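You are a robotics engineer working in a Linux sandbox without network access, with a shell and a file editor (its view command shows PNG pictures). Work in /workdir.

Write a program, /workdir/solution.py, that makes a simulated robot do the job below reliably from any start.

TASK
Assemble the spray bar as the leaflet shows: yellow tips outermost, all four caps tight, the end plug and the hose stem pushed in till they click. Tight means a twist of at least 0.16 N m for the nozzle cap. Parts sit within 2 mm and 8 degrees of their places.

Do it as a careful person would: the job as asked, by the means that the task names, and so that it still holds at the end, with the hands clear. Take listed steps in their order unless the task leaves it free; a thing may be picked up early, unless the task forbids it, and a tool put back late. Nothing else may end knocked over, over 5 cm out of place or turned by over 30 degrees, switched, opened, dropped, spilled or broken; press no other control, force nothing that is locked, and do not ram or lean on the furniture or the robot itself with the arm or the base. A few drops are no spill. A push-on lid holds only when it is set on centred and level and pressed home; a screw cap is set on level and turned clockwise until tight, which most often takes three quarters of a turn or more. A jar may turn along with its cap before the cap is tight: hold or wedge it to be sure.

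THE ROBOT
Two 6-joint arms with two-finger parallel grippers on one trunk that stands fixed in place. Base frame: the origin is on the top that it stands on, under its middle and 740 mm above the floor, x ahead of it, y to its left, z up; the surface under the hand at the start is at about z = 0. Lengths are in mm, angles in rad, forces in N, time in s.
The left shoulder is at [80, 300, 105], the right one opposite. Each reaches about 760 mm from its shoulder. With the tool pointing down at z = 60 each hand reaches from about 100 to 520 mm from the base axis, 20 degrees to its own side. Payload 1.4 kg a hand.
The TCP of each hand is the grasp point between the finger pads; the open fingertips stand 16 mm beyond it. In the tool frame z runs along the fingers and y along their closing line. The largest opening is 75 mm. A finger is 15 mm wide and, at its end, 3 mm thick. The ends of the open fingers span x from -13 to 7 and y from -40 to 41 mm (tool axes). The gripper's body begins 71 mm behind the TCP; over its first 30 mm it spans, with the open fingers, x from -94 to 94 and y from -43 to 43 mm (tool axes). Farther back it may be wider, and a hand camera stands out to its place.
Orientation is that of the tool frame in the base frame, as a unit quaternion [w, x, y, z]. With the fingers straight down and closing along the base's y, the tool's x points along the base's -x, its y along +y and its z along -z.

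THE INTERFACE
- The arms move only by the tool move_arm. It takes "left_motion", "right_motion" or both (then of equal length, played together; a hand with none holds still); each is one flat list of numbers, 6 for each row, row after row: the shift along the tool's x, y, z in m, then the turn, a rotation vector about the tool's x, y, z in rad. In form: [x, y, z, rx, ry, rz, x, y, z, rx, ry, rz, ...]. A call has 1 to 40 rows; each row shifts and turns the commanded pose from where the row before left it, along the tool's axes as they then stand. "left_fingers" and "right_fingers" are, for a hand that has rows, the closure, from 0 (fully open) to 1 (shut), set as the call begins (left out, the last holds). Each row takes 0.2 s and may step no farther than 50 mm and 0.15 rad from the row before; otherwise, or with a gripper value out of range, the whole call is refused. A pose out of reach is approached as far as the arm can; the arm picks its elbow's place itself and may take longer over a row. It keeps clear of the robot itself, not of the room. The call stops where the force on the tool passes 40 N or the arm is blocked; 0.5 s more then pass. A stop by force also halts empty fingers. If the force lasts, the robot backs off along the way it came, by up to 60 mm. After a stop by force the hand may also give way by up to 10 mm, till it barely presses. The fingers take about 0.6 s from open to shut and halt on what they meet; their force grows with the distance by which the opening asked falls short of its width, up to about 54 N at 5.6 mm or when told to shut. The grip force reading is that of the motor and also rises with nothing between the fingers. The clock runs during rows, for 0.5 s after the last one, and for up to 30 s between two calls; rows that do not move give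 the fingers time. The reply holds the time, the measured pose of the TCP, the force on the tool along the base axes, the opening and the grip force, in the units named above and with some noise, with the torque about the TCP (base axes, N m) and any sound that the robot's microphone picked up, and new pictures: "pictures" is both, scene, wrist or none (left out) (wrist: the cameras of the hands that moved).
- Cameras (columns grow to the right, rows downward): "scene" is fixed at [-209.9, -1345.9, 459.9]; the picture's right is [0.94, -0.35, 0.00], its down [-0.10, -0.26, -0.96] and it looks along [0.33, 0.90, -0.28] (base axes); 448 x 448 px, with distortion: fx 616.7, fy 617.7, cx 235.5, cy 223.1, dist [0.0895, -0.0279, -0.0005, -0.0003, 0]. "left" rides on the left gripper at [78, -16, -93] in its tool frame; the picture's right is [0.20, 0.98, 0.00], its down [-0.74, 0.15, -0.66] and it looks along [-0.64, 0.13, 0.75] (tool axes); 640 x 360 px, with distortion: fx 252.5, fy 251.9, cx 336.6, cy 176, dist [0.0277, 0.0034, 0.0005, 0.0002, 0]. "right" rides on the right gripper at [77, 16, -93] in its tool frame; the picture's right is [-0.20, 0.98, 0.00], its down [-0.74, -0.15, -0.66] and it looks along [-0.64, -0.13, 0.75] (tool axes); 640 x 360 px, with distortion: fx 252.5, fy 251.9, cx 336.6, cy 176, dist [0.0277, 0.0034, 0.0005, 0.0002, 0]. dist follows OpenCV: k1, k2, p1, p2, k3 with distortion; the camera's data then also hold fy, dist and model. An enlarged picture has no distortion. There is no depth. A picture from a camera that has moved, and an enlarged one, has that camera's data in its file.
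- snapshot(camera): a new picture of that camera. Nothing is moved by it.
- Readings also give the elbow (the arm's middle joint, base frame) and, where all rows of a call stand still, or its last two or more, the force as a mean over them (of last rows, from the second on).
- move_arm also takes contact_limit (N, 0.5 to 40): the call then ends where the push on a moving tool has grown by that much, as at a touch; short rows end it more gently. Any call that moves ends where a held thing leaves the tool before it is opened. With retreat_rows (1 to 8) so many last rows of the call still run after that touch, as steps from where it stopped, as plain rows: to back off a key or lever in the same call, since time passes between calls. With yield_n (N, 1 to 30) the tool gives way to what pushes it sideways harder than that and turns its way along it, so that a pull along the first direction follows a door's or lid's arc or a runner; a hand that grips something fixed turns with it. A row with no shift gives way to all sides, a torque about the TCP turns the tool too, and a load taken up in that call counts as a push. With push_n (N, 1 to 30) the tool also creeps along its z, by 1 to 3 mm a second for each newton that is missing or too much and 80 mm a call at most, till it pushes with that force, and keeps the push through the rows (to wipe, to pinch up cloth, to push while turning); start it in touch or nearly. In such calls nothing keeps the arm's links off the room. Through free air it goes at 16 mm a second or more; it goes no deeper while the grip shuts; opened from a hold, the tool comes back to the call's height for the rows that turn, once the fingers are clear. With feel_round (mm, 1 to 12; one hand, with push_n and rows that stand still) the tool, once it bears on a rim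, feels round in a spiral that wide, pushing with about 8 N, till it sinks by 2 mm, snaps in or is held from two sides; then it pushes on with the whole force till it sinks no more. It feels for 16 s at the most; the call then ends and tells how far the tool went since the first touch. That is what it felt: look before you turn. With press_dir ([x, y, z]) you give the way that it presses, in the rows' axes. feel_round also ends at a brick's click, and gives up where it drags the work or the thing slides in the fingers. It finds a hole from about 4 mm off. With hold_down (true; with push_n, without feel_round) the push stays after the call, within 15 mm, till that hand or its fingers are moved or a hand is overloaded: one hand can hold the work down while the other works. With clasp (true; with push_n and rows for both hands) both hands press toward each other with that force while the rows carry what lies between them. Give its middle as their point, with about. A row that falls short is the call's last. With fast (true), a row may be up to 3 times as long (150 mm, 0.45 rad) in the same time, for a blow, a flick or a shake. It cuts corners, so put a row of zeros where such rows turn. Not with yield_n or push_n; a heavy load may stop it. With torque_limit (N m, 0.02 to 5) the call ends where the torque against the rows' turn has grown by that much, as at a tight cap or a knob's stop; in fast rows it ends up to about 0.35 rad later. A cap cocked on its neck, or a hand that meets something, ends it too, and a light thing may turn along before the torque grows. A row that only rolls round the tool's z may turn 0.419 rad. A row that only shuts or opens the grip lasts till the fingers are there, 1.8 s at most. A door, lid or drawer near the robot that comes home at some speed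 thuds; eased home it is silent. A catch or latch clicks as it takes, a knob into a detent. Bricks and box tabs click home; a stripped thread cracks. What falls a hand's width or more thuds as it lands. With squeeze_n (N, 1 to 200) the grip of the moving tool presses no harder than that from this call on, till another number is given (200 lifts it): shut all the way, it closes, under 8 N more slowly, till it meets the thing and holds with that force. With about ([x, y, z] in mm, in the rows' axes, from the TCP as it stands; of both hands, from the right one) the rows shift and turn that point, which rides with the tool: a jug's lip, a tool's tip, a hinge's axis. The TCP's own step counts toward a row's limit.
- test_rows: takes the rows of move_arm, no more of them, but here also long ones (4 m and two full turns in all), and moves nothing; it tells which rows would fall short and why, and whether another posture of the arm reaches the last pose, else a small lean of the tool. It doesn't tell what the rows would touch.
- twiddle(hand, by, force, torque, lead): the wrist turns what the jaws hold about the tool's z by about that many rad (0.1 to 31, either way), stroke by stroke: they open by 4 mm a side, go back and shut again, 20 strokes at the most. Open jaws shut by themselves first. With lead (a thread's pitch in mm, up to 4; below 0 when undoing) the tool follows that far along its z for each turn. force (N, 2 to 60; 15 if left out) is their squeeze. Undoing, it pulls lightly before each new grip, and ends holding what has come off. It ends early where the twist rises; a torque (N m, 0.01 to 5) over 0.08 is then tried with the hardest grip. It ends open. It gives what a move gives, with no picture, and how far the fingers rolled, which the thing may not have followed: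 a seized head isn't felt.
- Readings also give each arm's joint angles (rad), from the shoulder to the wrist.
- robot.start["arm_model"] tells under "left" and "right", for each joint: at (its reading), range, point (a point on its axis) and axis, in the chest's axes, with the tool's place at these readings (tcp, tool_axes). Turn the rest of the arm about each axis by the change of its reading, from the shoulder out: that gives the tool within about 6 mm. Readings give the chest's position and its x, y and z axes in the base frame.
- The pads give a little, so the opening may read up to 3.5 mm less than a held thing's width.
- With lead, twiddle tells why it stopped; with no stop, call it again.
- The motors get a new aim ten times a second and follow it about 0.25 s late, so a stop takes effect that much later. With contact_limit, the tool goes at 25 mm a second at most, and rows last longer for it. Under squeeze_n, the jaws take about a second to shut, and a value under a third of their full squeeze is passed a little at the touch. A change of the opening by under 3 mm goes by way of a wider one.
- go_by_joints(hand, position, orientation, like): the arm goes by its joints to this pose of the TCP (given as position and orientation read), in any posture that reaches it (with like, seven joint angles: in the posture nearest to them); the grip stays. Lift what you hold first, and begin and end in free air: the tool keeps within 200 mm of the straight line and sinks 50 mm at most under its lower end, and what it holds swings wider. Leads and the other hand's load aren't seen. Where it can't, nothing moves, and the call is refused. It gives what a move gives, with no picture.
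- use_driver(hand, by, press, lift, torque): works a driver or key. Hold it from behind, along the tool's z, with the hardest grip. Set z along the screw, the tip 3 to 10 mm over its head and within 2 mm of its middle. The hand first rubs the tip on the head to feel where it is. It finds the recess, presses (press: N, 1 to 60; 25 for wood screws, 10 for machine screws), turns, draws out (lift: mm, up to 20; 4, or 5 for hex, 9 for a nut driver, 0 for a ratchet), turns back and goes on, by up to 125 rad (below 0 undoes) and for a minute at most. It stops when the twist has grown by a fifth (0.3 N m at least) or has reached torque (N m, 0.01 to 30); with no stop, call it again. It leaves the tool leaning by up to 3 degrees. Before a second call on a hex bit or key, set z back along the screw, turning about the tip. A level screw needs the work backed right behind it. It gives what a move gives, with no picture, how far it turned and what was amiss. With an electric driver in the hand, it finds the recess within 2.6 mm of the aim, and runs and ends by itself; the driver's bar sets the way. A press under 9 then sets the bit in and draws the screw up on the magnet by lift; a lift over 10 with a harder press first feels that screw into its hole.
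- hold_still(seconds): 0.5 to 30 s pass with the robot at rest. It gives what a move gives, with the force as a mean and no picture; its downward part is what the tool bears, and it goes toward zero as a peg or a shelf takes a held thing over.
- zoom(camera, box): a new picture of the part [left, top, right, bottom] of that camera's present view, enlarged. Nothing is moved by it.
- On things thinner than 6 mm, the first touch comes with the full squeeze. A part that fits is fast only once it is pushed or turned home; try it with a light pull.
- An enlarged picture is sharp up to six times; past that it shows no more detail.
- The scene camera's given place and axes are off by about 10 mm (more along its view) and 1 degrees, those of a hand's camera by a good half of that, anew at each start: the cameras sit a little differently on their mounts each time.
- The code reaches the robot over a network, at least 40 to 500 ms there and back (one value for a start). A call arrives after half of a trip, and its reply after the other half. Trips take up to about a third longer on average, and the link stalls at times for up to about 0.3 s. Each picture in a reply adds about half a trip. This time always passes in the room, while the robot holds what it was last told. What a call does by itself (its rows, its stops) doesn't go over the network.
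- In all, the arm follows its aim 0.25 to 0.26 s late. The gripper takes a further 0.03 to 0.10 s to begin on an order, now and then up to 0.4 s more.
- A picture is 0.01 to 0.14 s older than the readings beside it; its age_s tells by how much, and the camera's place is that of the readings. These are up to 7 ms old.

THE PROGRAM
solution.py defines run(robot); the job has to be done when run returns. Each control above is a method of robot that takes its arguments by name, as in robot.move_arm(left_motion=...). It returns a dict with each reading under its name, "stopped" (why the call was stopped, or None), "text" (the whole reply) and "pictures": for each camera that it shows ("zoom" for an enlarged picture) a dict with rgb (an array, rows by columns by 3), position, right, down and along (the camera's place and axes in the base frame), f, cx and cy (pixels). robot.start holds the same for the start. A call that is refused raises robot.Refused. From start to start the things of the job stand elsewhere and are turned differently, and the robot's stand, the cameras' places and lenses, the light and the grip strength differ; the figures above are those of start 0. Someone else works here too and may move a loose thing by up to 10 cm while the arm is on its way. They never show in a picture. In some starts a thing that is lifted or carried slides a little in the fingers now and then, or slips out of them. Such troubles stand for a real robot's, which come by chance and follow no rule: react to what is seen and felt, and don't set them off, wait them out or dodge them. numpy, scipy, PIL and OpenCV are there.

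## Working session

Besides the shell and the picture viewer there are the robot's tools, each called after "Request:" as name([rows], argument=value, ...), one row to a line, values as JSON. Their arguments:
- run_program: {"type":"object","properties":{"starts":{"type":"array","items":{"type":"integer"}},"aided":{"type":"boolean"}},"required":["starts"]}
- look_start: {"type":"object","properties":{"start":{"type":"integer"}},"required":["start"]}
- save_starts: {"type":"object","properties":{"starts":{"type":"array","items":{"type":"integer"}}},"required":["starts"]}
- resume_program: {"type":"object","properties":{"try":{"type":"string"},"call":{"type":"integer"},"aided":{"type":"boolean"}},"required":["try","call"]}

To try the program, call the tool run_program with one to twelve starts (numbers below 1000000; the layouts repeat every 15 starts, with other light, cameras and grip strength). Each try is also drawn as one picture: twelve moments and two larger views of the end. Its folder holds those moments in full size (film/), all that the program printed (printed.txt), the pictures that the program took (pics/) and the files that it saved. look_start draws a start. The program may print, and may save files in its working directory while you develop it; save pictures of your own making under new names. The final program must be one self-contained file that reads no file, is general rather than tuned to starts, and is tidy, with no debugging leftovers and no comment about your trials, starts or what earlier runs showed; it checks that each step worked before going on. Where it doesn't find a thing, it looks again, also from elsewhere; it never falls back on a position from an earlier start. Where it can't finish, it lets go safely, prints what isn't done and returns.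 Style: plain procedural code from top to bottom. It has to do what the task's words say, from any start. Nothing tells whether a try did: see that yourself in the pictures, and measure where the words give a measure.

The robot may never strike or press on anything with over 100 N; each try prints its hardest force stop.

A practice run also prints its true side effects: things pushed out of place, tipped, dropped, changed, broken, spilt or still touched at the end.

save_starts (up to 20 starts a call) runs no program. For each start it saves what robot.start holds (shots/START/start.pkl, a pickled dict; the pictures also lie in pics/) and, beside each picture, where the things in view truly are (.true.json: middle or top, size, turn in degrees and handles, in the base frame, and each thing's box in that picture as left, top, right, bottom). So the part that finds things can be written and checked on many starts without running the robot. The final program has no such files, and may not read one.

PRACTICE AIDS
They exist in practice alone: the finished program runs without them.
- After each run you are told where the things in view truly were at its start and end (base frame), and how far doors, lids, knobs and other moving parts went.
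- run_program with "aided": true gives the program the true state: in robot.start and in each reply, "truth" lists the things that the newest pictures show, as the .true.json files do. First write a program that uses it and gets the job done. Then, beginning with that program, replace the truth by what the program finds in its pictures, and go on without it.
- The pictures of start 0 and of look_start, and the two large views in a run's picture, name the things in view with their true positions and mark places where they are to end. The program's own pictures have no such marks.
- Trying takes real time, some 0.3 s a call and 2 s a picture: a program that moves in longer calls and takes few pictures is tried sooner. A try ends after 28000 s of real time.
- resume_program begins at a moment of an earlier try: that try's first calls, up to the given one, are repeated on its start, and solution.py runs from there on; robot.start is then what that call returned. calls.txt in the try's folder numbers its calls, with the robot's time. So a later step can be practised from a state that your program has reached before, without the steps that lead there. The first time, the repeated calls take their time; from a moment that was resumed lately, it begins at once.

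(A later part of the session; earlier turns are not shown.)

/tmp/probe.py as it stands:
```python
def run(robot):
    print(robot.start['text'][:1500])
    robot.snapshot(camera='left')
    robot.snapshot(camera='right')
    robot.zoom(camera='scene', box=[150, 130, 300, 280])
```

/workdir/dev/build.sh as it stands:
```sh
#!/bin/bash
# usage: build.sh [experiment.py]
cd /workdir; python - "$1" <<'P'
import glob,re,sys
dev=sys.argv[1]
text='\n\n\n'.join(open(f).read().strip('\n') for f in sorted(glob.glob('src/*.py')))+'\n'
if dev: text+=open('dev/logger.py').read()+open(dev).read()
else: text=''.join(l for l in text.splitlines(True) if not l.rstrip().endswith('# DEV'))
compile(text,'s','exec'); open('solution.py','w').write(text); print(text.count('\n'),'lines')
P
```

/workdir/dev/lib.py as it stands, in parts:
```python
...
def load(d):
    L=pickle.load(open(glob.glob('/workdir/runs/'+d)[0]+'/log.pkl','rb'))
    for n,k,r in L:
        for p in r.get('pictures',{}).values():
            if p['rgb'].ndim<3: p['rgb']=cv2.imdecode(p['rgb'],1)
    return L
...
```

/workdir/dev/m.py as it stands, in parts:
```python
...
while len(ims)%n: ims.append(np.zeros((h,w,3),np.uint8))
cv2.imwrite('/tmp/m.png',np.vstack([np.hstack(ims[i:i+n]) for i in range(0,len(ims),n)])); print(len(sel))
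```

```bash
cd /workdir && python - <<'P'
import glob,json,numpy as np
d='runs/059_start232'
L=[l.split() for l in open(d+'/calls.txt')]
z=[l for l in L if l[-1]=='zoom']
Z=sorted(glob.glob(d+'/pics/*zoom.png'),key=lambda f:int(f.split('/')[-1].split('_')[0]))
print(len(z),len(Z))
for i,(l,f) in enumerate(zip(z,Z)):
    if 480<float(l[1])<960:
        j=json.load(open(f[:-4]+'.json')); print(i,l[:2],f.split('/')[-1][:3],np.round(j['position']),np.round(j['along'],2))
P
```

```text
150 150
76 ['283', '490.6'] 325 [ 244. -200.  203.] [ 0.75  0.24 -0.61]
77 ['287', '500.0'] 329 [429. 196. 148.] [ 0.25  0.73 -0.64]
78 ['290', '507.3'] 333 [420. 371. 142.] [ 0.36 -0.67 -0.65]
79 ['292', '510.0'] 335 [420. 367. 124.] [ 0.35 -0.66 -0.66]
80 ['294', '512.7'] 337 [420. 368. 105.] [ 0.35 -0.67 -0.66]
81 ['299', '522.1'] 342 [260. 109. 223.] [ 0.65 -0.42 -0.64]
82 ['301', '525.3'] 344 [262. 110. 210.] [ 0.65 -0.42 -0.64]
83 ['303', '527.9'] 346 [262. 109. 209.] [ 0.64 -0.42 -0.64]
84 ['308', '543.8'] 352 [299. -27. 181.] [ 0.39  0.66 -0.65]
85 ['310', '545.7'] 354 [299. -24. 180.] [ 0.37  0.67 -0.65]
86 ['315', '561.9'] 359 [295. -25. 180.] [ 0.41  0.64 -0.64]
87 ['317', '563.8'] 361 [297. -22. 179.] [ 0.38  0.66 -0.65]
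88 ['322', '580.2'] 367 [300. -27. 179.] [ 0.38  0.66 -0.65]
89 ['324', '582.2'] 369 [297. -24. 177.] [ 0.37  0.67 -0.65]
90 ['329', '598.7'] 375 [299. -26. 179.] [ 0.39  0.65 -0.65]
91 ['331', '600.7'] 377 [298. -23. 177.] [ 0.38  0.66 -0.65]
92 ['337', '612.4'] 383 [260. 104. 213.] [ 0.66 -0.39 -0.64]
93 ['341', '621.1'] 387 [ 203. -326.  141.] [ 0.63 -0.48 -0.61]
94 ['344', '626.2'] 390 [ 297. -290.  143.] [-0.13 -0.75 -0.65]
95 ['346', '628.8'] 392 [ 297. -292.  123.] [-0.14 -0.75 -0.65]
96 ['348', '631.5'] 395 [ 297. -292.  104.] [-0.14 -0.75 -0.65]
97 ['353', '644.1'] 400 [ 297. -181.  214.] [ 0.32  0.73 -0.6 ]
98 ['355', '647.4'] 402 [ 297. -179.  201.] [ 0.32  0.73 -0.6 ]
99 ['360', '664.4'] 407 [ 378. -173.  176.] [-0.34  0.71 -0.62]
100 ['365', '680.9'] 413 [ 379. -173.  175.] [-0.35  0.7  -0.62]
101 ['370', '697.3'] 418 [ 378. -173.  174.] [-0.35  0.7  -0.62]
102 ['375', '713.7'] 424 [ 376. -174.  173.] [-0.35  0.7  -0.62]
103 ['381', '726.6'] 430 [ 250. -140.  204.] [ 0.69  0.39 -0.61]
104 ['384', '734.5'] 433 [248. -41. 150.] [-0.75  0.16 -0.64]
105 ['387', '739.5'] 436 [ 202. -107.  141.] [-0.41  0.68 -0.61]
106 ['389', '742.2'] 438 [ 200. -105.  119.] [-0.4   0.69 -0.61]
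107 ['391', '744.8'] 441 [ 199. -105.  120.] [-0.4   0.68 -0.61]
108 ['393', '747.6'] 443 [ 199. -105.  101.] [-0.4   0.68 -0.61]
109 ['398', '756.3'] 448 [ 345. -110.  216.] [-0.07  0.8  -0.6 ]
110 ['400', '759.6'] 450 [ 342. -107.  205.] [-0.07  0.8  -0.6 ]
111 ['402', '762.3'] 452 [ 342. -106.  202.] [-0.06  0.8  -0.6 ]
112 ['407', '779.9'] 457 [390. -87. 175.] [-0.46  0.63 -0.62]
113 ['409', '781.6'] 459 [390. -85. 177.] [-0.46  0.63 -0.63]
114 ['414', '797.9'] 465 [388. -86. 175.] [-0.45  0.64 -0.62]
115 ['416', '799.5'] 467 [389. -85. 176.] [-0.46  0.63 -0.63]
116 ['421', '809.2'] 472 [256. -73. 213.] [ 0.62  0.51 -0.6 ]
117 ['424', '811.7'] 475 [259. -73. 206.] [ 0.62  0.49 -0.61]
118 ['427', '818.6'] 478 [390. -86. 178.] [-0.44  0.64 -0.63]
119 ['432', '828.6'] 483 [256. -72. 213.] [ 0.62  0.51 -0.6 ]
120 ['436', '839.6'] 488 [263.  38. 212.] [ 0.6  -0.47 -0.65]
121 ['439', '843.9'] 491 [259.  32. 182.] [ 0.65 -0.42 -0.64]
122 ['444', '850.6'] 496 [265.  41. 221.] [ 0.61 -0.48 -0.63]
123 ['448', '861.7'] 500 [253. -76. 218.] [ 0.63  0.48 -0.61]
124 ['451', '866.9'] 503 [ 371. -106.  220.] [-0.26  0.74 -0.61]
125 ['454', '872.2'] 506 [252. -77. 223.] [ 0.63  0.49 -0.61]
126 ['457', '877.1'] 509 [ 368. -106.  225.] [-0.25  0.75 -0.62]
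127 ['480', '954.9'] 534 [304. -55. 152.] [ 0.72 -0.27 -0.63]
```

```bash
cd /workdir && sed -n 393,440p runs/059_start232/calls.txt | tr '\n' ';'; ls runs/059_start232/pics | grep png | awk -F_ '$1>=443 && $1<=480' | tr '\n' ' '; python - <<'P'
import glob,cv2,numpy as np
d='/workdir/runs/059_start232'
ims=[]
for n in (443,448,450,452,457,459,465,467,472,475,478,483):
    im=cv2.imread(f'{d}/pics/{n}_zoom.png'); h,w=im.shape[:2]
    im=cv2.resize(im,(400,int(400*h/w)),interpolation=cv2.INTER_AREA); im=cv2.copyMakeBorder(im,0,max(0,260-im.shape[0]),0,0,0)[:260]
    cv2.putText(im,str(n),(2,14),0,0.5,(255,0,255),1); ims.append(im)
cv2.imwrite('/tmp/m.png',np.vstack([np.hstack(ims[i:i+4]) for i in range(0,12,4)]))
P
```

```text
393 747.6 s zoom;394 749.5 s move_arm;395 752.3 s move_arm;396 752.5 s test_rows;397 756.2 s move_arm;398 756.3 s zoom;399 759.5 s move_arm;400 759.6 s zoom;401 762.3 s move_arm;402 762.3 s zoom;403 766.3 s move_arm;404 771.9 s move_arm;405 773.2 s move_arm;406 779.9 s move_arm;407 779.9 s zoom;408 781.5 s move_arm;409 781.6 s zoom;410 783.2 s move_arm;411 789.8 s move_arm;412 791.2 s move_arm;413 797.8 s move_arm;414 797.9 s zoom;415 799.5 s move_arm;416 799.5 s zoom;417 801.2 s move_arm;418 802.6 s move_arm;419 806.6 s move_arm;420 809.1 s move_arm;421 809.2 s zoom;422 809.3 s test_rows;423 811.7 s move_arm;424 811.7 s zoom;425 814.5 s move_arm;426 818.5 s move_arm;427 818.6 s zoom;428 820.5 s move_arm;429 822.0 s move_arm;430 826.0 s move_arm;431 828.6 s move_arm;432 828.6 s zoom;433 833.5 s move_arm;434 833.6 s test_rows;435 839.5 s move_arm;436 839.6 s zoom;437 842.4 s move_arm;438 843.8 s move_arm;439 843.9 s zoom;440 845.3 s move_arm;443_zoom.png 448_zoom.png 450_zoom.png 452_zoom.png 457_zoom.png 459_zoom.png 465_zoom.png 467_zoom.png 472_zoom.png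 475_zoom.png 478_zoom.png 
```

View /tmp/m.png

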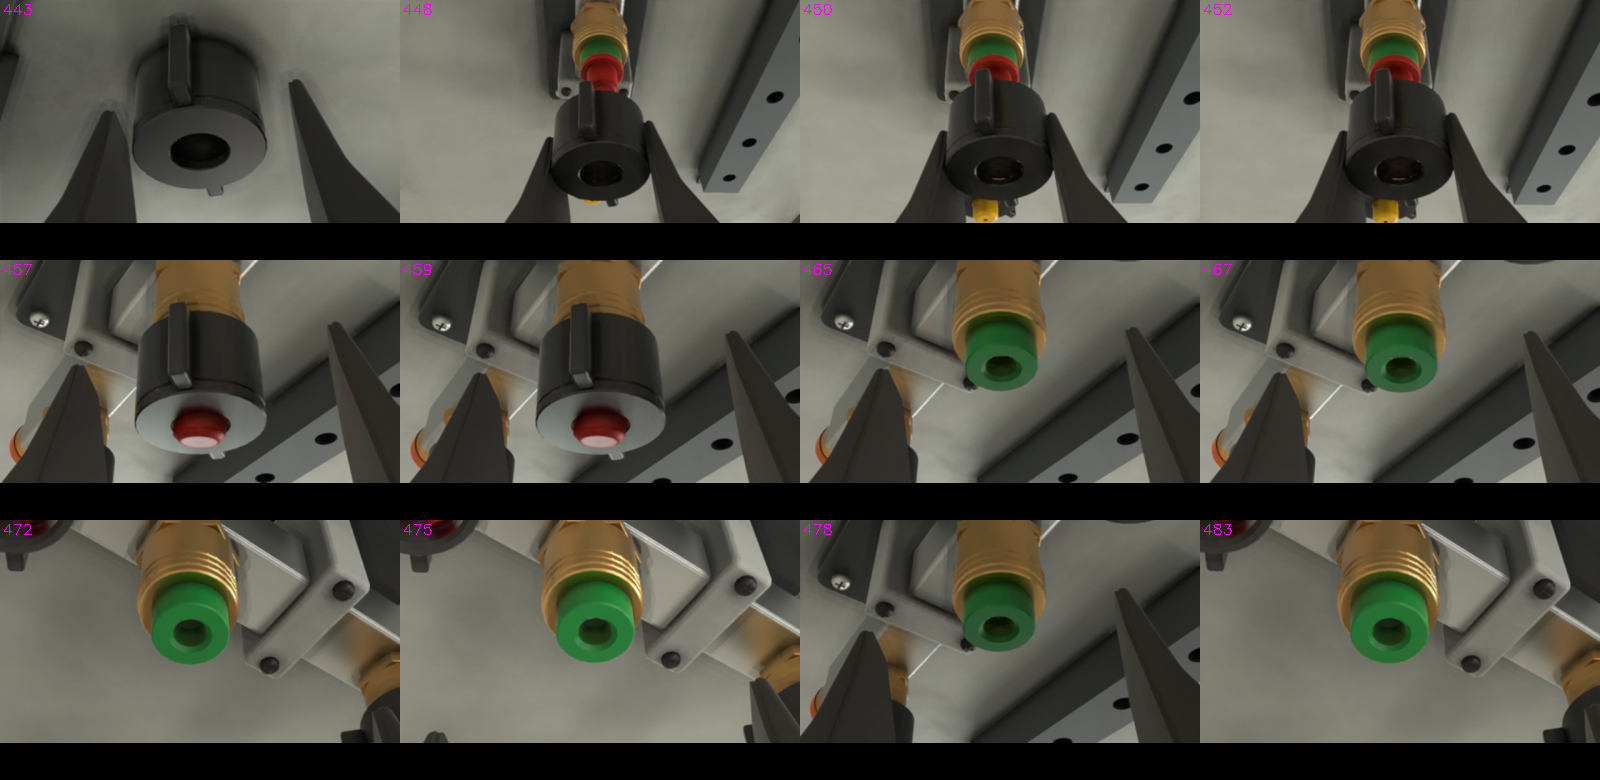

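```bash
cd /workdir && python - <<'P'
import glob,cv2,numpy as np
d='/workdir/runs/059_start232'
ims=[]
for n in (346,352,359,402,407,413,452,457,459):
    im=cv2.imread(f'{d}/pics/{n}_zoom.png'); h,w=im.shape[:2]
    im=cv2.resize(im,(520,int(520*h/w)),interpolation=cv2.INTER_AREA); im=cv2.copyMakeBorder(im,0,max(0,295-im.shape[0]),0,0,0)[:295]
    cv2.putText(im,str(n),(2,14),0,0.5,(255,0,255),1); ims.append(im)
cv2.imwrite('/tmp/m.png',np.vstack([np.hstack(ims[i:i+3]) for i in range(0,9,3)]))
P
ls dev; cat dev/logger.py; cat dev/full.py; cat dev/gone.py
```

```text
again.py
an1.py
an2.py
base.py
build.sh
callof.py
capin.py
d.py
e1.py
e2.py
e3.py
ed.py
ends.py
full.py
g.py
gone.py
grips.py
lib.py
logger.py
m.py
mk_ease.py
mont.py
moved.py
ports.py
resume.py
s.py
seq.py
setin.py
simcaps.py
simmoved.py
simnudge.py
simplan.py
stage.py
stat.py
truthpose.py
vis0.py
x_ends.py
x_pinch.py
x_pop.py

import pickle, traceback, time
np.set_printoptions(precision=1, suppress=True, linewidth=250, legacy='1.25')
class Log:
    def __init__(s,robot): s.r=robot; s.log=[('start',{},robot.start)]; s.start=robot.start; s.Refused=robot.Refused; s.truth=robot.start.get('truth',[])
    def __getattr__(s,n):
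        f=getattr(s.r,n)
        def g(**k):
            r=f(**k); keep=dict(r)
            if 'pictures' in r: keep['pictures']={c:dict(p,rgb=cv2.imencode('.jpg',p['rgb'],[cv2.IMWRITE_JPEG_QUALITY,97,cv2.IMWRITE_JPEG_SAMPLING_FACTOR,cv2.IMWRITE_JPEG_SAMPLING_FACTOR_444])[1]) for c,p in r['pictures'].items()}
            if r.get('truth'): s.truth=r['truth']
            s.log.append((n,k,keep))
            ex=[l for l in r['text'].split('\n') if n=='move_arm' and not l.startswith(('left_','right_','left joints','right joints','chest','time_s'))]
            if ex: note('   >>',[l[:130] for l in ex])
            return r
        return g
def slim(job): return {k:v for k,v in job.items() if k not in ('robot','reply','views')}
def truth_near(job,p):
    T=[t for t in job['robot'].truth if norm(np.array(t['centre'])-p)<35]
    return [(t['name'][-6:],[round(c) for c in t['centre']],t['tilt']) for t in T]
def main(job): assemble(job); report(job)
def run(robot):
    robot=Log(robot); JOB[0]=dict(robot=robot); job=new_job(robot); JOB[0]=job
    try: main(job)
    except Exception: print(traceback.format_exc()[-1200:])
    finally:
        pickle.dump(robot.log,open('log.pkl','wb')); pickle.dump(slim(job),open('job.pkl','wb')); pickle.dump(FITS,open('fits.pkl','wb'))
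SHOWN=[0]; JOB=[None]; FITS=[]
def note(*a): open('notes.txt','a').write('%d '%(len(JOB[0]['robot'].log)-1)+' '.join(str(x) for x in a)+'\n')
def show(view,name,fits,hiding=()):
    im=np.ascontiguousarray(np.clip(view['rgb']**0.8*255,0,255).astype(np.uint8)); t=''
    if 'hidden' in view: cv2.drawContours(im,cv2.findContours(view['hidden'],cv2.RETR_LIST,cv2.CHAIN_APPROX_SIMPLE)[0],-1,(0,255,255),1)
    for layers,fit in fits or []:
        t+=' %.2f'%fit['match']
        for k,(sh,col,lo,hi) in enumerate(layers):
            p,_=outline(view,sh,fit['position'],fit['axes'],list(hiding)+[q for l in layers[k+1:] for q in placed(l[0],fit['position'],fit['axes'])]); p=p[(p[:,2]>=lo)&(p[:,2]<=hi)]
            for u in project(view,p@fit['axes'].T+fit['position']): cv2.circle(im,tuple(np.round(u*8).astype(int).tolist()),12,(255,0,255),-1,cv2.LINE_AA,3)
    n=len(JOB[0]['robot'].log)-1
    FITS.append(dict(i=n,name=name,colours=[l[1] for l in fits[0][0]] if fits else None,fit=fits[0][1] if fits else None,hiding=[np.float32(h) for h in hiding],place=view['place'],axes=view['axes'],
                     hidden=cv2.imencode('.png',view['hidden'])[1] if 'hidden' in view else None))
    cv2.putText(im,'%d %s%s'%(n,name,t),(5,25),0,0.9,(255,0,255),2); SHOWN[0]+=1
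    cv2.imwrite('dbg_%03d_%03d_%s.jpg'%(SHOWN[0],n,name),im[...,::-1],[cv2.IMWRITE_JPEG_QUALITY,80])



def main(job):
    map_station(job)
    while next_step(job)[0] != 'black':
        colour, free = next_step(job)
        if colour == 'yellow' and len(free) == 1:
            g = goal_for(job, 'tip', free[0]); loose_parts(job, colour)[0].update(position=g['position'], axes=np.eye(3), place=free[0], known=True); faked = free[0]
        else:
            work_on(job, colour, free)
    goal = goal_for(job, 'cap', faked); part = loose_parts(job, 'black')[0]
    part.update(position=goal['position'], axes=np.eye(3), place=faked, known=True)
    hand = 'left' if part['position'][1] > 0 else 'right'
    note('FAKE', faked)
    reach_round(job, hand, part)
    if not screw_down(job, hand, part):
        check_socket(job, goal['place'])
        part['faulty'] = part['place'] is not None
    report(job)
    step = next_step(job)
    for _ in range(30):
        if not (step and work_on(job, *step)): break
        step = next_step(job)
    for place in range(4): check_socket(job, place)
    report(job)
```

View /tmp/m.png

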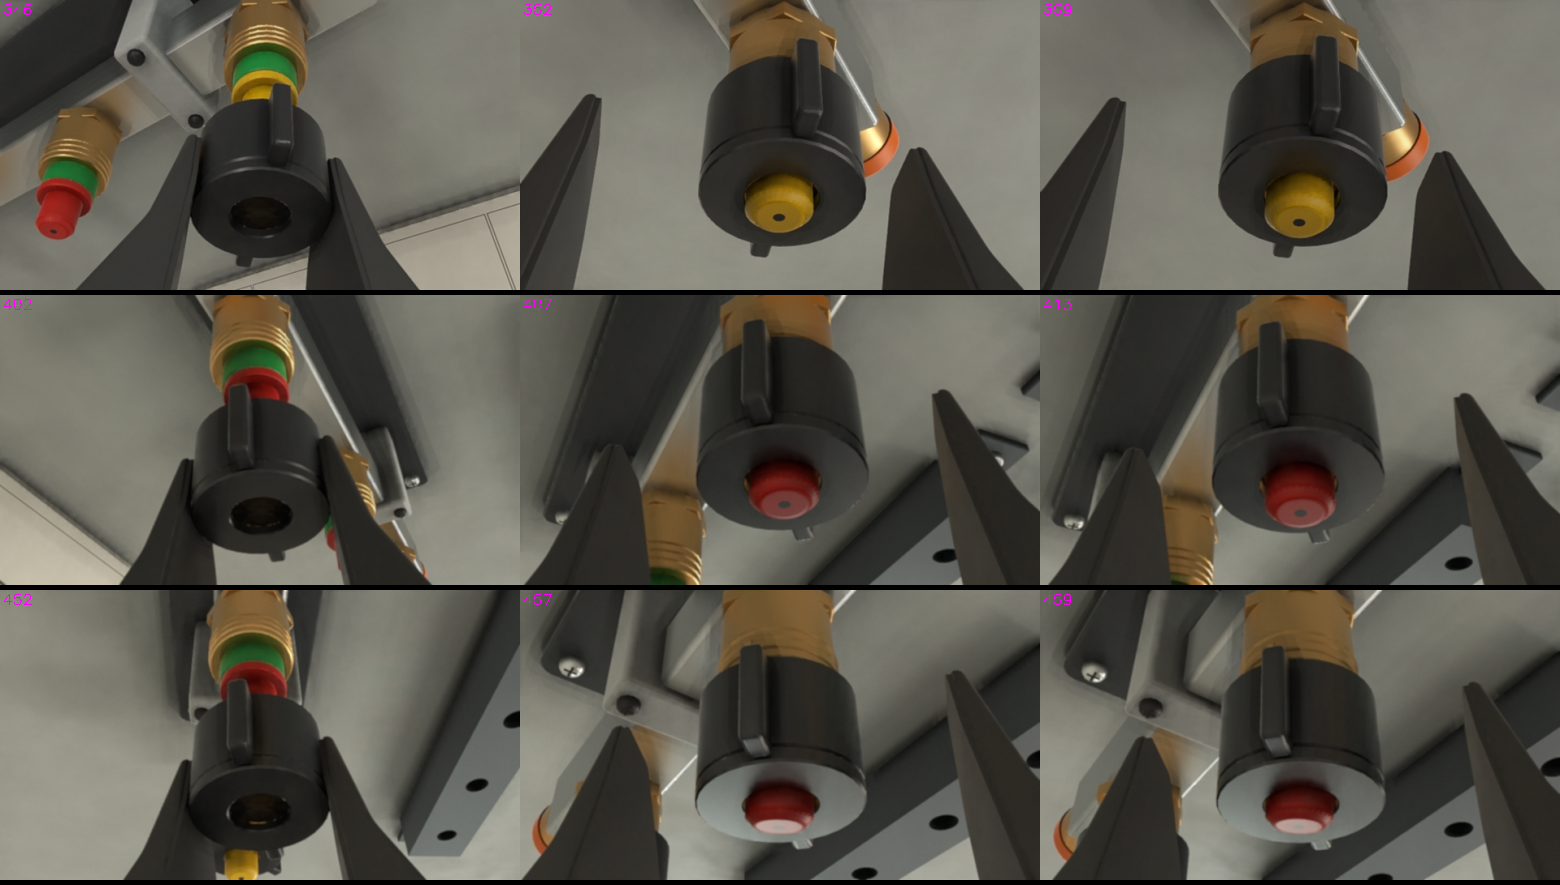

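```bash
cd /workdir && dev/build.sh dev/full.py && cat dev/capin.py dev/setin.py | head -60
```

```text
2312 lines
import glob,re,sys,collections,numpy as np
np.set_printoptions(precision=1,suppress=True)
rows=[]
for f in sorted(sum((glob.glob('runs/'+g+'/notes.txt') for g in sys.argv[1:]),[])):
    L=open(f).read().splitlines(); kind=None; seq=[]; facing=0.
    for i,l in enumerate(L):
        m=re.search(r"PLAN (\w+).*\((\S+), .(\w+)., (\S+), (\S+),",l)
        if m: kind,lean=m[1],float(m[5])
        if 'aside' in l and 'facing' in l: facing=float(l.split()[-1])
        if 'set in' in l: seq.append(l.split('set in')[1].strip())
        elif seq and '>>' not in l:
            if kind=='black':
                nxt=[x for x in L[i:i+8] if 'regrip' in x][:1]
                rows.append((f.split('/')[1],lean,facing,seq,nxt))
            seq=[]
for lean in sorted({r[1] for r in rows}):
    v=np.array([float(r[3][-1].split()[0]) for r in rows if r[1]==lean]); print(lean,len(v),np.percentile(v,[0,10,50,90,97,100]),'facing',np.median([r[2] for r in rows if r[1]==lean]))
for r in rows:
    if float(r[3][-1].split()[0])>1.6: print(r[0],r[1],r[2],[re.sub(' +',' ',s) for s in r[3]],[re.sub(' +',' ',s)[:40] for s in r[4]])
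import glob,re,sys,collections
rows=[]
for f in sorted(sum((glob.glob('runs/'+g+'/notes.txt') for g in sys.argv[1:]),[])):
    L=open(f).read().splitlines(); kind=None; seq=[]
    for i,l in enumerate(L):
        m=re.search(r'PLAN (\w+).*\((\S+), .(\w+)., (\S+), (\S+),',l)
        if 'PLAN' in l:
            kind=l.split('PLAN')[1].split()[0]; pl=l
        if 'set in' in l:
            seq.append(l.split('set in')[1].strip())
        elif seq:
            rows.append((f.split('/')[1],kind,seq,pl)); seq=[]
c=collections.Counter()
for f,k,s,pl in rows:
    last=float(s[-1].split()[0]); c[k,len(s),last>3]+=1
    if last>3: print(f,k,s,pl[-110:])
print(sorted(c.items()))
```

Request:
run_program(starts=[232], aided=true)

```text
start 232: the program ran to its end; ended at 922 s after 483 calls; force stops 0; side effects: none; picture: runs/060_start232/film.png
truly, at the start (base frame, mm): tip filter middle [463.0, -80.0, 15.0], turned -7.0 degrees; spray tip middle [430.0, -232.0, 11.0], turned 43.0 degrees; tip filter middle [274.0, -59.0, 15.0], turned -130.0 degrees; spray tip middle [248.0, 107.0, 11.0], turned 116.0 degrees; tip filter middle [127.0, -110.0, 15.0], turned -11.0 degrees; spray tip middle [293.0, -123.0, 11.0], turned -55.0 degrees; tip filter middle [122.0, 49.0, 15.0], turned -163.0 degrees; spray tip middle [61.0, -151.0, 11.0], turned 108.0 degrees; nozzle cap middle [462.0, 285.0, 11.0], turned -74.0 degrees; nozzle cap middle [163.0, -37.0, 11.0], turned 130.0 degrees; nozzle cap middle [281.0, -378.0, 11.0], turned -95.0 degrees; nozzle cap middle [510.0, -412.0, 11.0], turned 69.0 degrees; end plug middle [242.0, 258.0, 10.0], turned -88.0 degrees; hose stem middle [510.0, -279.0, 10.0], turned 162.0 degrees; spray bar leaflet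 middle [610.0, -17.0, 133.0], turned -92.0 degrees
truly, at the end (base frame, mm): tip filter middle [340.0, -21.0, 69.0], turned -52.0 degrees; spray tip middle [340.0, -177.0, 89.0], turned 179.0 degrees; tip filter middle [340.0, -177.0, 69.0], turned 139.0 degrees; spray tip middle [340.0, -21.0, 89.0], turned -154.0 degrees; tip filter middle [340.0, -99.0, 69.0], turned -25.0 degrees; spray tip middle [340.0, -99.0, 89.0], turned 51.0 degrees; tip filter middle [340.0, 57.0, 69.0], turned -134.0 degrees; spray tip middle [340.0, 57.0, 89.0], turned 33.0 degrees; nozzle cap middle [340.0, 57.0, 79.0], turned -30.0 degrees; nozzle cap middle [340.0, -21.0, 79.0], turned 46.0 degrees; nozzle cap middle [340.0, -99.0, 79.0], turned 90.0 degrees; nozzle cap middle [340.0, -177.0, 79.0], turned 31.0 degrees; end plug middle [340.0, 110.0, 40.0], turned 180.0 degrees; hose stem middle [340.0, -239.0, 40.0], turned 180.0 degrees; clear strainer dome middle [230.0, -760.0, 29.0], turned -90.0 degrees; blue ring nut middle [320.0, -740.0, 9.0], turned -90.0 degrees
The spray bar is assembled.
```

```bash
cd /workdir && cp /tmp/final_v3.py solution.py; grep -n -E "PLAN black|set in|stroke|regrip|cap done|aside" runs/060_start232/notes.txt | awk '/PLAN black/{f=1} f' | cut -c1-200 | head -90
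```

```text
136:221 PLAN black [ 498.2 -407.1    0. ] [0. 0. 1.] (2.4, 'right', 4.71, 0.15, 0, array([ 331.9, -176.1,   73.5])) 0.3
138:224 PLAN black [ 502.3 -411.1    0.6] [ 0. -0.  1.] (2.5, 'right', 0.0, 0.15, 0, array([ 331.9, -176.1,   73.5])) 0.3
145:236   aside [-0.6 -1.9  0. ] gap 18.6 askew 0.5 facing 0.83
148:238   aside [0.7 0.2 0. ] gap 7.1 askew 0.9 facing 0.8
149:239   set in -0.2 [  0.1  -1.3 -32.8] [0.3, -0.4, 2.4]
150:240   stroke 96 False [-0.13, 0.13, 0.08] [1.5, 1.0, 2.8] 29.6 None
151:243   regrip [ 331.1 -174.5   72.9] [-2.3 -2.6  1.5] -1
152:245   regrip [ 331.2 -174.3   72.7] [ 0.1 -0.5  0.2] -1
154:247   stroke 179 False [-0.36, 0.5, 0.01] [3.2, 1.2, 0.0] 28.9 None
155:250   regrip [ 331.1 -173.7   71.5] [ 0.7  0.1 -1.5] 0
157:252   stroke 179 False [-0.15, 0.05, 0.08] [0.9, -0.4, 1.3] 29.0 None
158:255   regrip [ 331.1 -173.8   70.1] [ 0.6 -1.7 -1.2] 0
160:257   stroke 179 False [-0.26, 0.25, 0.07] [1.8, 1.5, 1.9] 29.1 None
161:260   regrip [ 331.  -174.1   69. ] [ 1.5 -1.4 -0.2] 0
164:262   stroke 88 True [-0.16, -0.13, -0.16] [-2.4, 1.1, -0.3] 28.9 stopped in row 14 (right hand): the torque grew by the amount asked; the commanded pose is now the measured one
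165:266   cap done True 721 [ 333.1 -175.    68.2] [('ay tip', [340, -177, 89], 0), ('filter', [340, -177, 69], 0), ('le cap', [340, -177, 79], 0)]
166:266 PLAN black [448.2 284.9   0. ] [0. 0. 1.] (2.1, 'left', 1.05, 0.15, 3, array([332.5,  57.9,  73.5])) 0.3
168:270 PLAN black [455.5 285.8  -3.2] [-0.  0.  1.] (2.2, 'left', 0.0, 0.15, 3, array([332.5,  57.9,  73.5])) 0.3
175:282   aside [-1.3  1.3  0. ] gap 22.8 askew 0.9 facing 0.85
178:284   aside [0.3 0.3 0. ] gap 4.5 askew 0.1 facing 0.82
179:285   set in -0.7 [ -0.2  -0.4 -30.7] [1.3, -2.4, 1.3]
180:286   stroke 101 False [0.0, 0.05, 0.08] [-1.3, 1.3, -0.1] 29.3 None
181:289   regrip [334.   57.5  72.9] [-3.8  3.4  1.2] 0
182:291   regrip [333.8  57.4  72.9] [-0.1 -0.9  0.2] -1
184:293   stroke 180 False [0.06, 0.2, 0.07] [0.8, -1.6, -0.2] 28.9 None
185:296   regrip [334.1  57.3  71.5] [-1.1  1.5 -3.9] 1
186:298   regrip [333.8  57.3  71.3] [-1.   0.4 -3. ] 1
187:300   regrip [334.   57.3  71.4] [ 0.8 -0.9  0.5] 1
189:302   stroke 180 False [-0.03, 0.0, 0.02] [-1.5, -0.2, -1.0] 29.1 None
190:305   regrip [333.9  57.7  70.3] [-1.   2.  -1.4] 0
191:307   regrip [333.9  57.5  70.1] [ 0.2 -0.6  0.5] 0
193:309   stroke 180 False [-0.04, 0.2, 0.03] [1.0, 0.0, 0.7] 29.1 None
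194:312   regrip [333.9  57.5  68.8] [-4.4  3.  -1.8] 0
195:314   regrip [333.9  57.4  68.9] [ 0.3 -2.1 -0.1] 0
198:316   stroke 80 True [-0.03, 0.07, -0.03] [0.0, 0.2, 0.4] 28.8 stopped in row 13 (left hand): the torque grew by the amount asked; the commanded pose is now the measured one
199:320   cap done True 721 [332.7  55.2  68.2] [('filter', [340, 57, 69], 0), ('ay tip', [340, 57, 89], 0), ('le cap', [340, 57, 79], 0)]
200:320 PLAN black [ 274.2 -377.1    0. ] [0. 0. 1.] (2.2, 'right', 5.76, 0.15, 1, array([332.1, -98.1,  73.5])) 0.3
202:324 PLAN black [ 274.1 -376.4    0.1] [ 0. -0.  1.] (2.3, 'right', 3.14, 0.15, 1, array([332.1, -98.1,  73.5])) 0.3
209:336   aside [ 0.2 -3.2  0. ] gap 17.7 askew 0.5 facing 0.81
212:338   aside [0.4 1.3 0. ] gap 5.7 askew 0.3 facing 0.8
215:340   aside [-0.2 -0.1  0. ] gap 6.6 askew 0.4 facing 0.8
216:341   set in -1.8 [  1.1   0.6 -33.9] [1.3, 0.5, 1.4]
217:342   stroke 143 False [-0.16, 0.14, 0.05] [1.9, 1.0, 1.8] 29.4 None
218:345   regrip [331.  -96.4  72.5] [ 1.7 -0.3 -1.5] -1
220:347   stroke 179 False [-0.11, 0.01, 0.09] [-0.8, -1.6, 0.7] 29.1 None
221:350   regrip [331.3 -96.5  71.3] [ 2.   0.5 -0.9] 0
223:352   stroke 179 False [-0.28, 0.25, 0.04] [1.9, 1.7, 0.4] 29.0 None
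224:355   regrip [331.  -96.5  70.3] [-1.2 -1.2 -1.3] 0
226:357   stroke 180 False [-0.38, 0.27, 0.09] [4.0, 1.6, 1.5] 28.9 None
227:360   regrip [331.2 -96.6  68.7] [-1.2 -1.5 -2. ] 0
228:362   regrip [331.5 -97.1  68.9] [ 0.9 -0.1 -1. ] 0
231:364   stroke 41 True [-0.01, -0.08, -0.08] [-1.3, -0.5, 0.6] 29.1 stopped in row 7 (right hand): the torque grew by the amount asked; the commanded pose is now the measured one
232:368   cap done True 721 [333.6 -97.3  67.9] [('filter', [340, -99, 69], 0), ('ay tip', [340, -99, 89], 0), ('le cap', [340, -99, 79], 0)]
233:368 PLAN black [158.2 -35.1   0. ] [0. 0. 1.] (2.0, 'right', 3.14, 0.15, 2, array([332.3, -20.1,  73.5])) 0.6
235:371 PLAN black [154.2 -36.5   0.2] [-0.  0.  1.] (2.2, 'right', 3.14, 0.15, 2, array([332.3, -20.1,  73.5])) 0.7
243:385   aside [-0.  -2.4  0. ] gap 20.5 askew 0.4 facing 0.82
246:387   aside [ 0.8 -0.4  0. ] gap 5.2 askew 0.2 facing 0.8
249:389   aside [ 0.3 -0.3  0. ] gap 5.2 askew 0.1 facing 0.8
250:390   set in -0.1 [  0.4   0.6 -30.8] [1.9, 1.3, 1.5]
251:391   stroke 88 False [-0.06, -0.08, 0.04] [-0.5, 0.1, 0.5] 29.3 None
252:394   regrip [330.8 -18.6  72.9] [-1.1 -2.5  2.3] 0
253:396   regrip [330.8 -19.1  72.8] [ 0.9 -0.4 -0.3] 0
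255:398   stroke 180 False [-0.4, 0.16, 0.08] [2.9, 3.3, 0.3] 28.8 None
256:401   regrip [330.9 -18.5  71.2] [ 2.1  2.2 -1.9] 0
257:403   regrip [330.9 -18.2  71.2] [ 0.3  0.6 -2. ] 0
259:405   stroke 180 False [-0.32, 0.13, 0.03] [0.5, 1.4, 1.0] 28.8 None
260:408   regrip [330.5 -18.3  70.2] [-0.6 -0.4  1.1] 0
262:410   stroke 179 False [-0.21, 0.07, 0.06] [1.6, 1.8, 1.1] 28.9 None
263:413   regrip [330.3 -18.1  69.1] [-1.1 -1.9 -0.4] 0
266:415   stroke 94 True [-0.08, -0.14, -0.15] [-0.5, 0.7, 1.0] 28.8 stopped in row 16 (right hand): the torque grew by the amount asked; the commanded pose is now the measured one
267:419   cap done True 721 [332.7 -18.1  67.5] [('filter', [340, -21, 69], 0), ('ay tip', [340, -21, 89], 0), ('le cap', [340, -21, 79], 0)]
277:443   aside [ 3.3 -0.   4.5] gap 20.8 askew 0.5 facing 0.87
280:445   aside [-0.3  0.   0.1] gap 5.4 askew 0.3 facing 0.85
295:469   aside [-1.2  0.   4.1] gap 18.2 askew 0.3 facing 0.88
298:471   aside [ 1.  -0.  -0.2] gap 4.7 askew 0.2 facing 0.87
301:473   aside [ 0.9 -0.   0.4] gap 3.5 askew 0.3 facing 0.87
304:475   aside [-0.6  0.  -0.2] gap 6.3 askew 0.2 facing 0.87
```

```bash
cd /workdir && ls runs/059_start232; cat runs/059_start232/pics/452_zoom.json; echo; cat dev/resume.py | head -30; cat > solution.py <<'P'
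import pickle, numpy as np
def run(robot):
    s=robot.start
    print({k:v for k,v in s.items() if k.startswith('right') or k in ('stopped','time_s')})
    r=robot.snapshot(camera='right')
    print([ (t['name'],t['centre'],t.get('tilt'),t.get('turn')) for t in r['truth'] if abs(t['centre'][1]+21)<30 and abs(t['centre'][0]-340)<30])
    print([t for t in r['truth'] if abs(t['centre'][1]+21)<30 and 'cap' in t['name']])
    robot.zoom(camera='right',box=[250,120,430,240])
P
```

```text
calls.txt
film
film.png
pics
printed.txt
solution.py
{"position": [341.9, -105.6, 202.3], "right": [-0.9962, -0.0865, -0.0088], "down": [-0.0588, 0.5963, 0.8006], "along": [-0.0639, 0.7981, -0.5991], "f": 646.2, "cx": 313.9, "cy": 225.0, "age_s": 0.118}
import sys,pickle,base64,zlib,glob
job=pickle.load(open(glob.glob('/workdir/runs/'+sys.argv[1])[0]+'/job.pkl','rb'))
for h in job['lens']: job['lens'][h]={k:v for k,v in job['lens'][h].items() if k in ('f','centre','dist','white')}
job['marks']=[]
print("SAVED=%r\ndef restore(job):\n    import base64,zlib\n    job.update(pickle.loads(zlib.decompress(base64.b64decode(SAVED))))\n"%base64.b64encode(zlib.compress(pickle.dumps(job))))
```

Request:
resume_program(try="059_start232", call=403, aided=true)

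```text
start 232: the program ran to its end; ended at 766 s after 2 calls; force stops 0; side effects: sb cap1 is still touched; picture: runs/061_start232/film.png
truly, at the start (base frame, mm): tip filter middle [463.0, -80.0, 15.0], turned -7.0 degrees; spray tip middle [430.0, -232.0, 11.0], turned 43.0 degrees; tip filter middle [274.0, -59.0, 15.0], turned -130.0 degrees; spray tip middle [248.0, 107.0, 11.0], turned 116.0 degrees; tip filter middle [127.0, -110.0, 15.0], turned -11.0 degrees; spray tip middle [293.0, -123.0, 11.0], turned -55.0 degrees; tip filter middle [122.0, 49.0, 15.0], turned -163.0 degrees; spray tip middle [61.0, -151.0, 11.0], turned 108.0 degrees; nozzle cap middle [462.0, 285.0, 11.0], turned -74.0 degrees; nozzle cap middle [163.0, -37.0, 11.0], turned 130.0 degrees; nozzle cap middle [281.0, -378.0, 11.0], turned -95.0 degrees; nozzle cap middle [510.0, -412.0, 11.0], turned 69.0 degrees; end plug middle [242.0, 258.0, 10.0], turned -88.0 degrees; hose stem middle [510.0, -279.0, 10.0], turned 162.0 degrees; spray bar leaflet middle [610.0, -17.0, 133.0], turned -92.0 degrees
truly, at the end (base frame, mm): spray tip middle [340.0, -177.0, 89.0], turned -151.0 degrees; spray tip middle [340.0, -21.0, 89.0], turned -138.0 degrees; spray tip middle [340.0, -99.0, 89.0], turned 65.0 degrees; spray tip middle [340.0, 57.0, 89.0], turned 48.0 degrees; nozzle cap middle [340.0, 57.0, 79.0], turned -44.0 degrees; nozzle cap middle [339.0, -21.0, 87.0], turned 105.0 degrees; nozzle cap middle [340.0, -99.0, 79.0], turned 14.0 degrees; nozzle cap middle [340.0, -177.0, 79.0], turned 31.0 degrees; end plug middle [242.0, 258.0, 10.0], turned -88.0 degrees; hose stem middle [510.0, -279.0, 10.0], turned 162.0 degrees; spray bar leaflet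 middle [610.0, -17.0, 133.0], turned -92.0 degrees
{'stopped': None, 'time_s': 766.3, 'right_position': [335.1, -8.6, 101.3], 'right_orientation': [-0.083, 0.797, -0.595, -0.067], 'right_force': [1.2, 1.1, 0.0], 'right_mean force': [0.88, 0.76, 0.85], 'right_moment': [-0.03, -0.01, 0.02], 'right_width': 29.2, 'right_finger_force': 27.0, 'right_joint angles': [0.845, 0.447, 0.0, 1.353, 1.187, 1.424, -1.004], 'right_elbow': [146.4, -200.7, 342.7], "right joints allow a turn about the tool's z of": [3.142, -1.047]}
[('tip filter', [340.0, -21.0, 69.0], 0, None), ('spray tip', [340.0, -21.0, 89.0], 0, None), ('nozzle cap', [339.0, -21.0, 87.0], 1, None)]
[{'name': 'nozzle cap', 'centre': [339.0, -21.0, 87.0], 'size': [42.0, 30.0, 22.0], 'yaw': 105.0, 'tilt': 1, 'foot_top_z': [76.0, 99.0]}]
```

```bash
cd /workdir && cp solution.py dev/probe.py; cp /tmp/final_v3.py solution.py
```

```text
(no output)
```

```bash
cd /workdir && cat src/50_motion.py; grep -n "def refit" -A32 src/65_identify.py; python dev/capin.py '05[0-9]_*' '04[0-9]_*' '060*' | cut -c1-220 | head -30
```

```text
# ---------------------------------------------------------------- moving and looking

LONGEST_ROW = (0.045, 0.14)    # m and rad


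def move(job, **arguments):
    """Move the arms, keep the readings, and note whether a latch was last heard to take or to give."""
    job['reply'] = job['robot'].move_arm(**arguments)
    took, gave = (job['reply']['text'].rfind(sound) for sound in ('snap', 'pop'))
    if took != gave:
        job['clicked'] = took > gave
    return job['reply']


def joints_now(job, hand):
    return inverse(hand, *read_pose(job['reply'], hand))


def hand_pose(job, hand):
    return true_hand(hand, job['errors'][hand], joints_now(job, hand))


def joints_for(job, hand, position, axes, margin=0.02):
    """The readings at which the hand truly has that pose, or None if it is out of reach."""
    errors = job['errors'][hand]
    level = turn(np.r_[errors[TILT], 0]).T
    q = inverse(hand, arm_foot(hand) + level @ (position - errors[SHIFT] - arm_foot(hand)), level @ axes)
    stretched, q = q[2] <= STRAIGHT, q - errors[:6]
    if stretched or np.any(q < JOINT_LOW + margin) or np.any(q > JOINT_HIGH - margin):
        return None
    return q - np.r_[0, errors[SAG]] * joint_lines(hand, q)[2]


def rows_along(hand, path):
    poses = [forward(hand, q) for q in path]
    rows = [np.r_[a[1].T @ (b[0] - a[0]) / 1000, turn_vector(a[1].T @ b[1])] for a, b in zip(poses, poses[1:])]
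    return np.reshape(rows, (-1, 6))


def sweep(hand, start, end, count=1):
    """Joint angles from start to end, easing in and out, in steps that make allowed rows."""
    while True:
        share = np.linspace(0, 1, count + 1)[:, None]
        path = start + (end - start) * (0.5 * share + 0.25 - 0.25 * np.cos(np.pi * share))
        excess = (np.linalg.norm(rows_along(hand, path).reshape(-1, 2, 3), axis=2) / LONGEST_ROW).max()
        if excess <= 1:
            return list(path)
        count = max(count + 1, int(count * excess))


def play(job, paths, rest=3, pictures='none', **options):
    """Take each hand along its joint angles, then let it come to rest."""
    rows = {hand: np.vstack([rows_along(hand, path), np.zeros((rest, 6))]) for hand, path in paths.items()}
    count = max(map(len, rows.values()))
    for first in range(0, count, 40):
        motions = {hand + '_motion': np.vstack([r, np.zeros((count - len(r), 6))])[first:first + 40].ravel().tolist()
                   for hand, r in rows.items()}
        reply = move(job, pictures=pictures if first + 40 >= count else 'none', **motions, **options)
        if reply['stopped']:
            break
    return reply


def given_pose(picture):
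    axes = np.array([picture['right'], picture['down'], picture['along']], float).T
    return np.array(picture['position'], float), Rotation.from_matrix(axes).as_matrix()


def view_of(job, hand, picture, white=None):
    """A picture, white-balanced, with the true pose of the camera that took it."""
    q = inverse(hand, *holding_at(job['mount'][hand], *given_pose(picture)))
    white = white_of(picture['rgb']) if white is None else white
    view = dict(hand=hand, q=q, slopes=camera_slopes(hand, q), white=white, cache={}, size=picture['rgb'].shape[:2],
                rgb=picture['rgb'].astype(np.float32) * np.float32(0.6 / white),
                f=np.array([picture['f'], picture.get('fy', picture['f'])], float),
                centre=np.array([picture['cx'], picture['cy']], float),
                dist=np.array(picture.get('dist', np.zeros(5)), float))
    settle_views(job['errors'], [view])
    return view


def camera_now(job, hand):
    place, axes = true_camera(hand, job['errors'][hand], joints_now(job, hand))
    return dict(job['lens'][hand], place=place, axes=axes)


def close_up(job, hand, points, border):
    """An enlarged view of these points, with a border in mm around them."""
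    camera = camera_now(job, hand)
    pixels = project(camera, points)
    half = np.ptp(pixels, axis=0) / 2 + border * camera['f'][0] / norm(np.mean(points, 0) - camera['place'])
    half = np.clip(max(half[0], half[1] * 16 / 9), 54, 320) * np.array([1, 9 / 16])
    middle = np.clip((pixels.min(0) + pixels.max(0)) / 2, half, [640, 360] - half)
    reply = job['robot'].zoom(camera=hand, box=[int(round(v)) for v in np.r_[middle - half, middle + half]])
    return view_of(job, hand, reply['pictures']['zoom'], camera['white'])
141:def refit(job, hand, part, shift_sd=3.):
142-    """Measure again a part whose pose is nearly known; tell whether it was there."""
143-    layers = layers_of(part['colour'])
144-    if part['place'] is not None:
145-        shape, colour, _, high = layers[0]
146-        layers = [(shape, colour, {'tip': 5, 'plug': 13, 'stem': 13}.get(part['kind'], 0), high)]
147-    view = view_past(job, hand, body_of(part), 6., middle_of(part), part)
148-    loose = (0.004, 0.004, 0.15 if part['kind'] == 'cap' else 0.02)
149-    for reach in (3.5, 7.):
150-        fit = fit_shape(view, layers, part['position'], part['axes'], shift_sd, loose, reach, own_fingers(job, view))
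151-        if fit['match'] > 0.55:
152-            part.update(position=fit['position'], axes=fit['axes'])
153-            break
154-    show(view, 'refit', [(layers, fit)])  # DEV
155-    return fit['match'] > 0.55
0.15 23 [-2.  -1.6 -0.1  1.   1.6  2.3] facing 0.82
0.3 1 [0.4 0.4 0.4 0.4 0.4 0.4] facing 0.75
0.45 4 [-1.1 -0.8  0.1  2.8  3.6  4. ] facing 0.67
0.6 1 [2.3 2.3 2.3 2.3 2.3 2.3] facing 0.54
044_start129 0.6 0.54 ['2.4 [ 2.2 -1.6 -28.2] [0.3, -0.9, 3.1]', '2.3 [ 2.3 -1.5 -28.3] [0.6, -0.1, 4.6]'] ['368 regrip [343.1 -25. 74.4] [-0.5 -0. 1']
044_start144 0.45 0.67 ['4.2 [ 1. -0.5 -25.6] [0.6, -0.3, 3.9]', '4.0 [ 1.1 -0.5 -25.7] [1.2, -2.2, 6.4]'] []
044_start144 0.15 0.85 ['2.7 [ 0.2 1. -27.4] [1.9, 0.7, 1.8]', '2.3 [ 1.3 1.8 -27.9] [2.7, 1.0, 5.7]'] ['448 regrip [ 339.9 -100.9 72.6] [ 0.9 0.']
```

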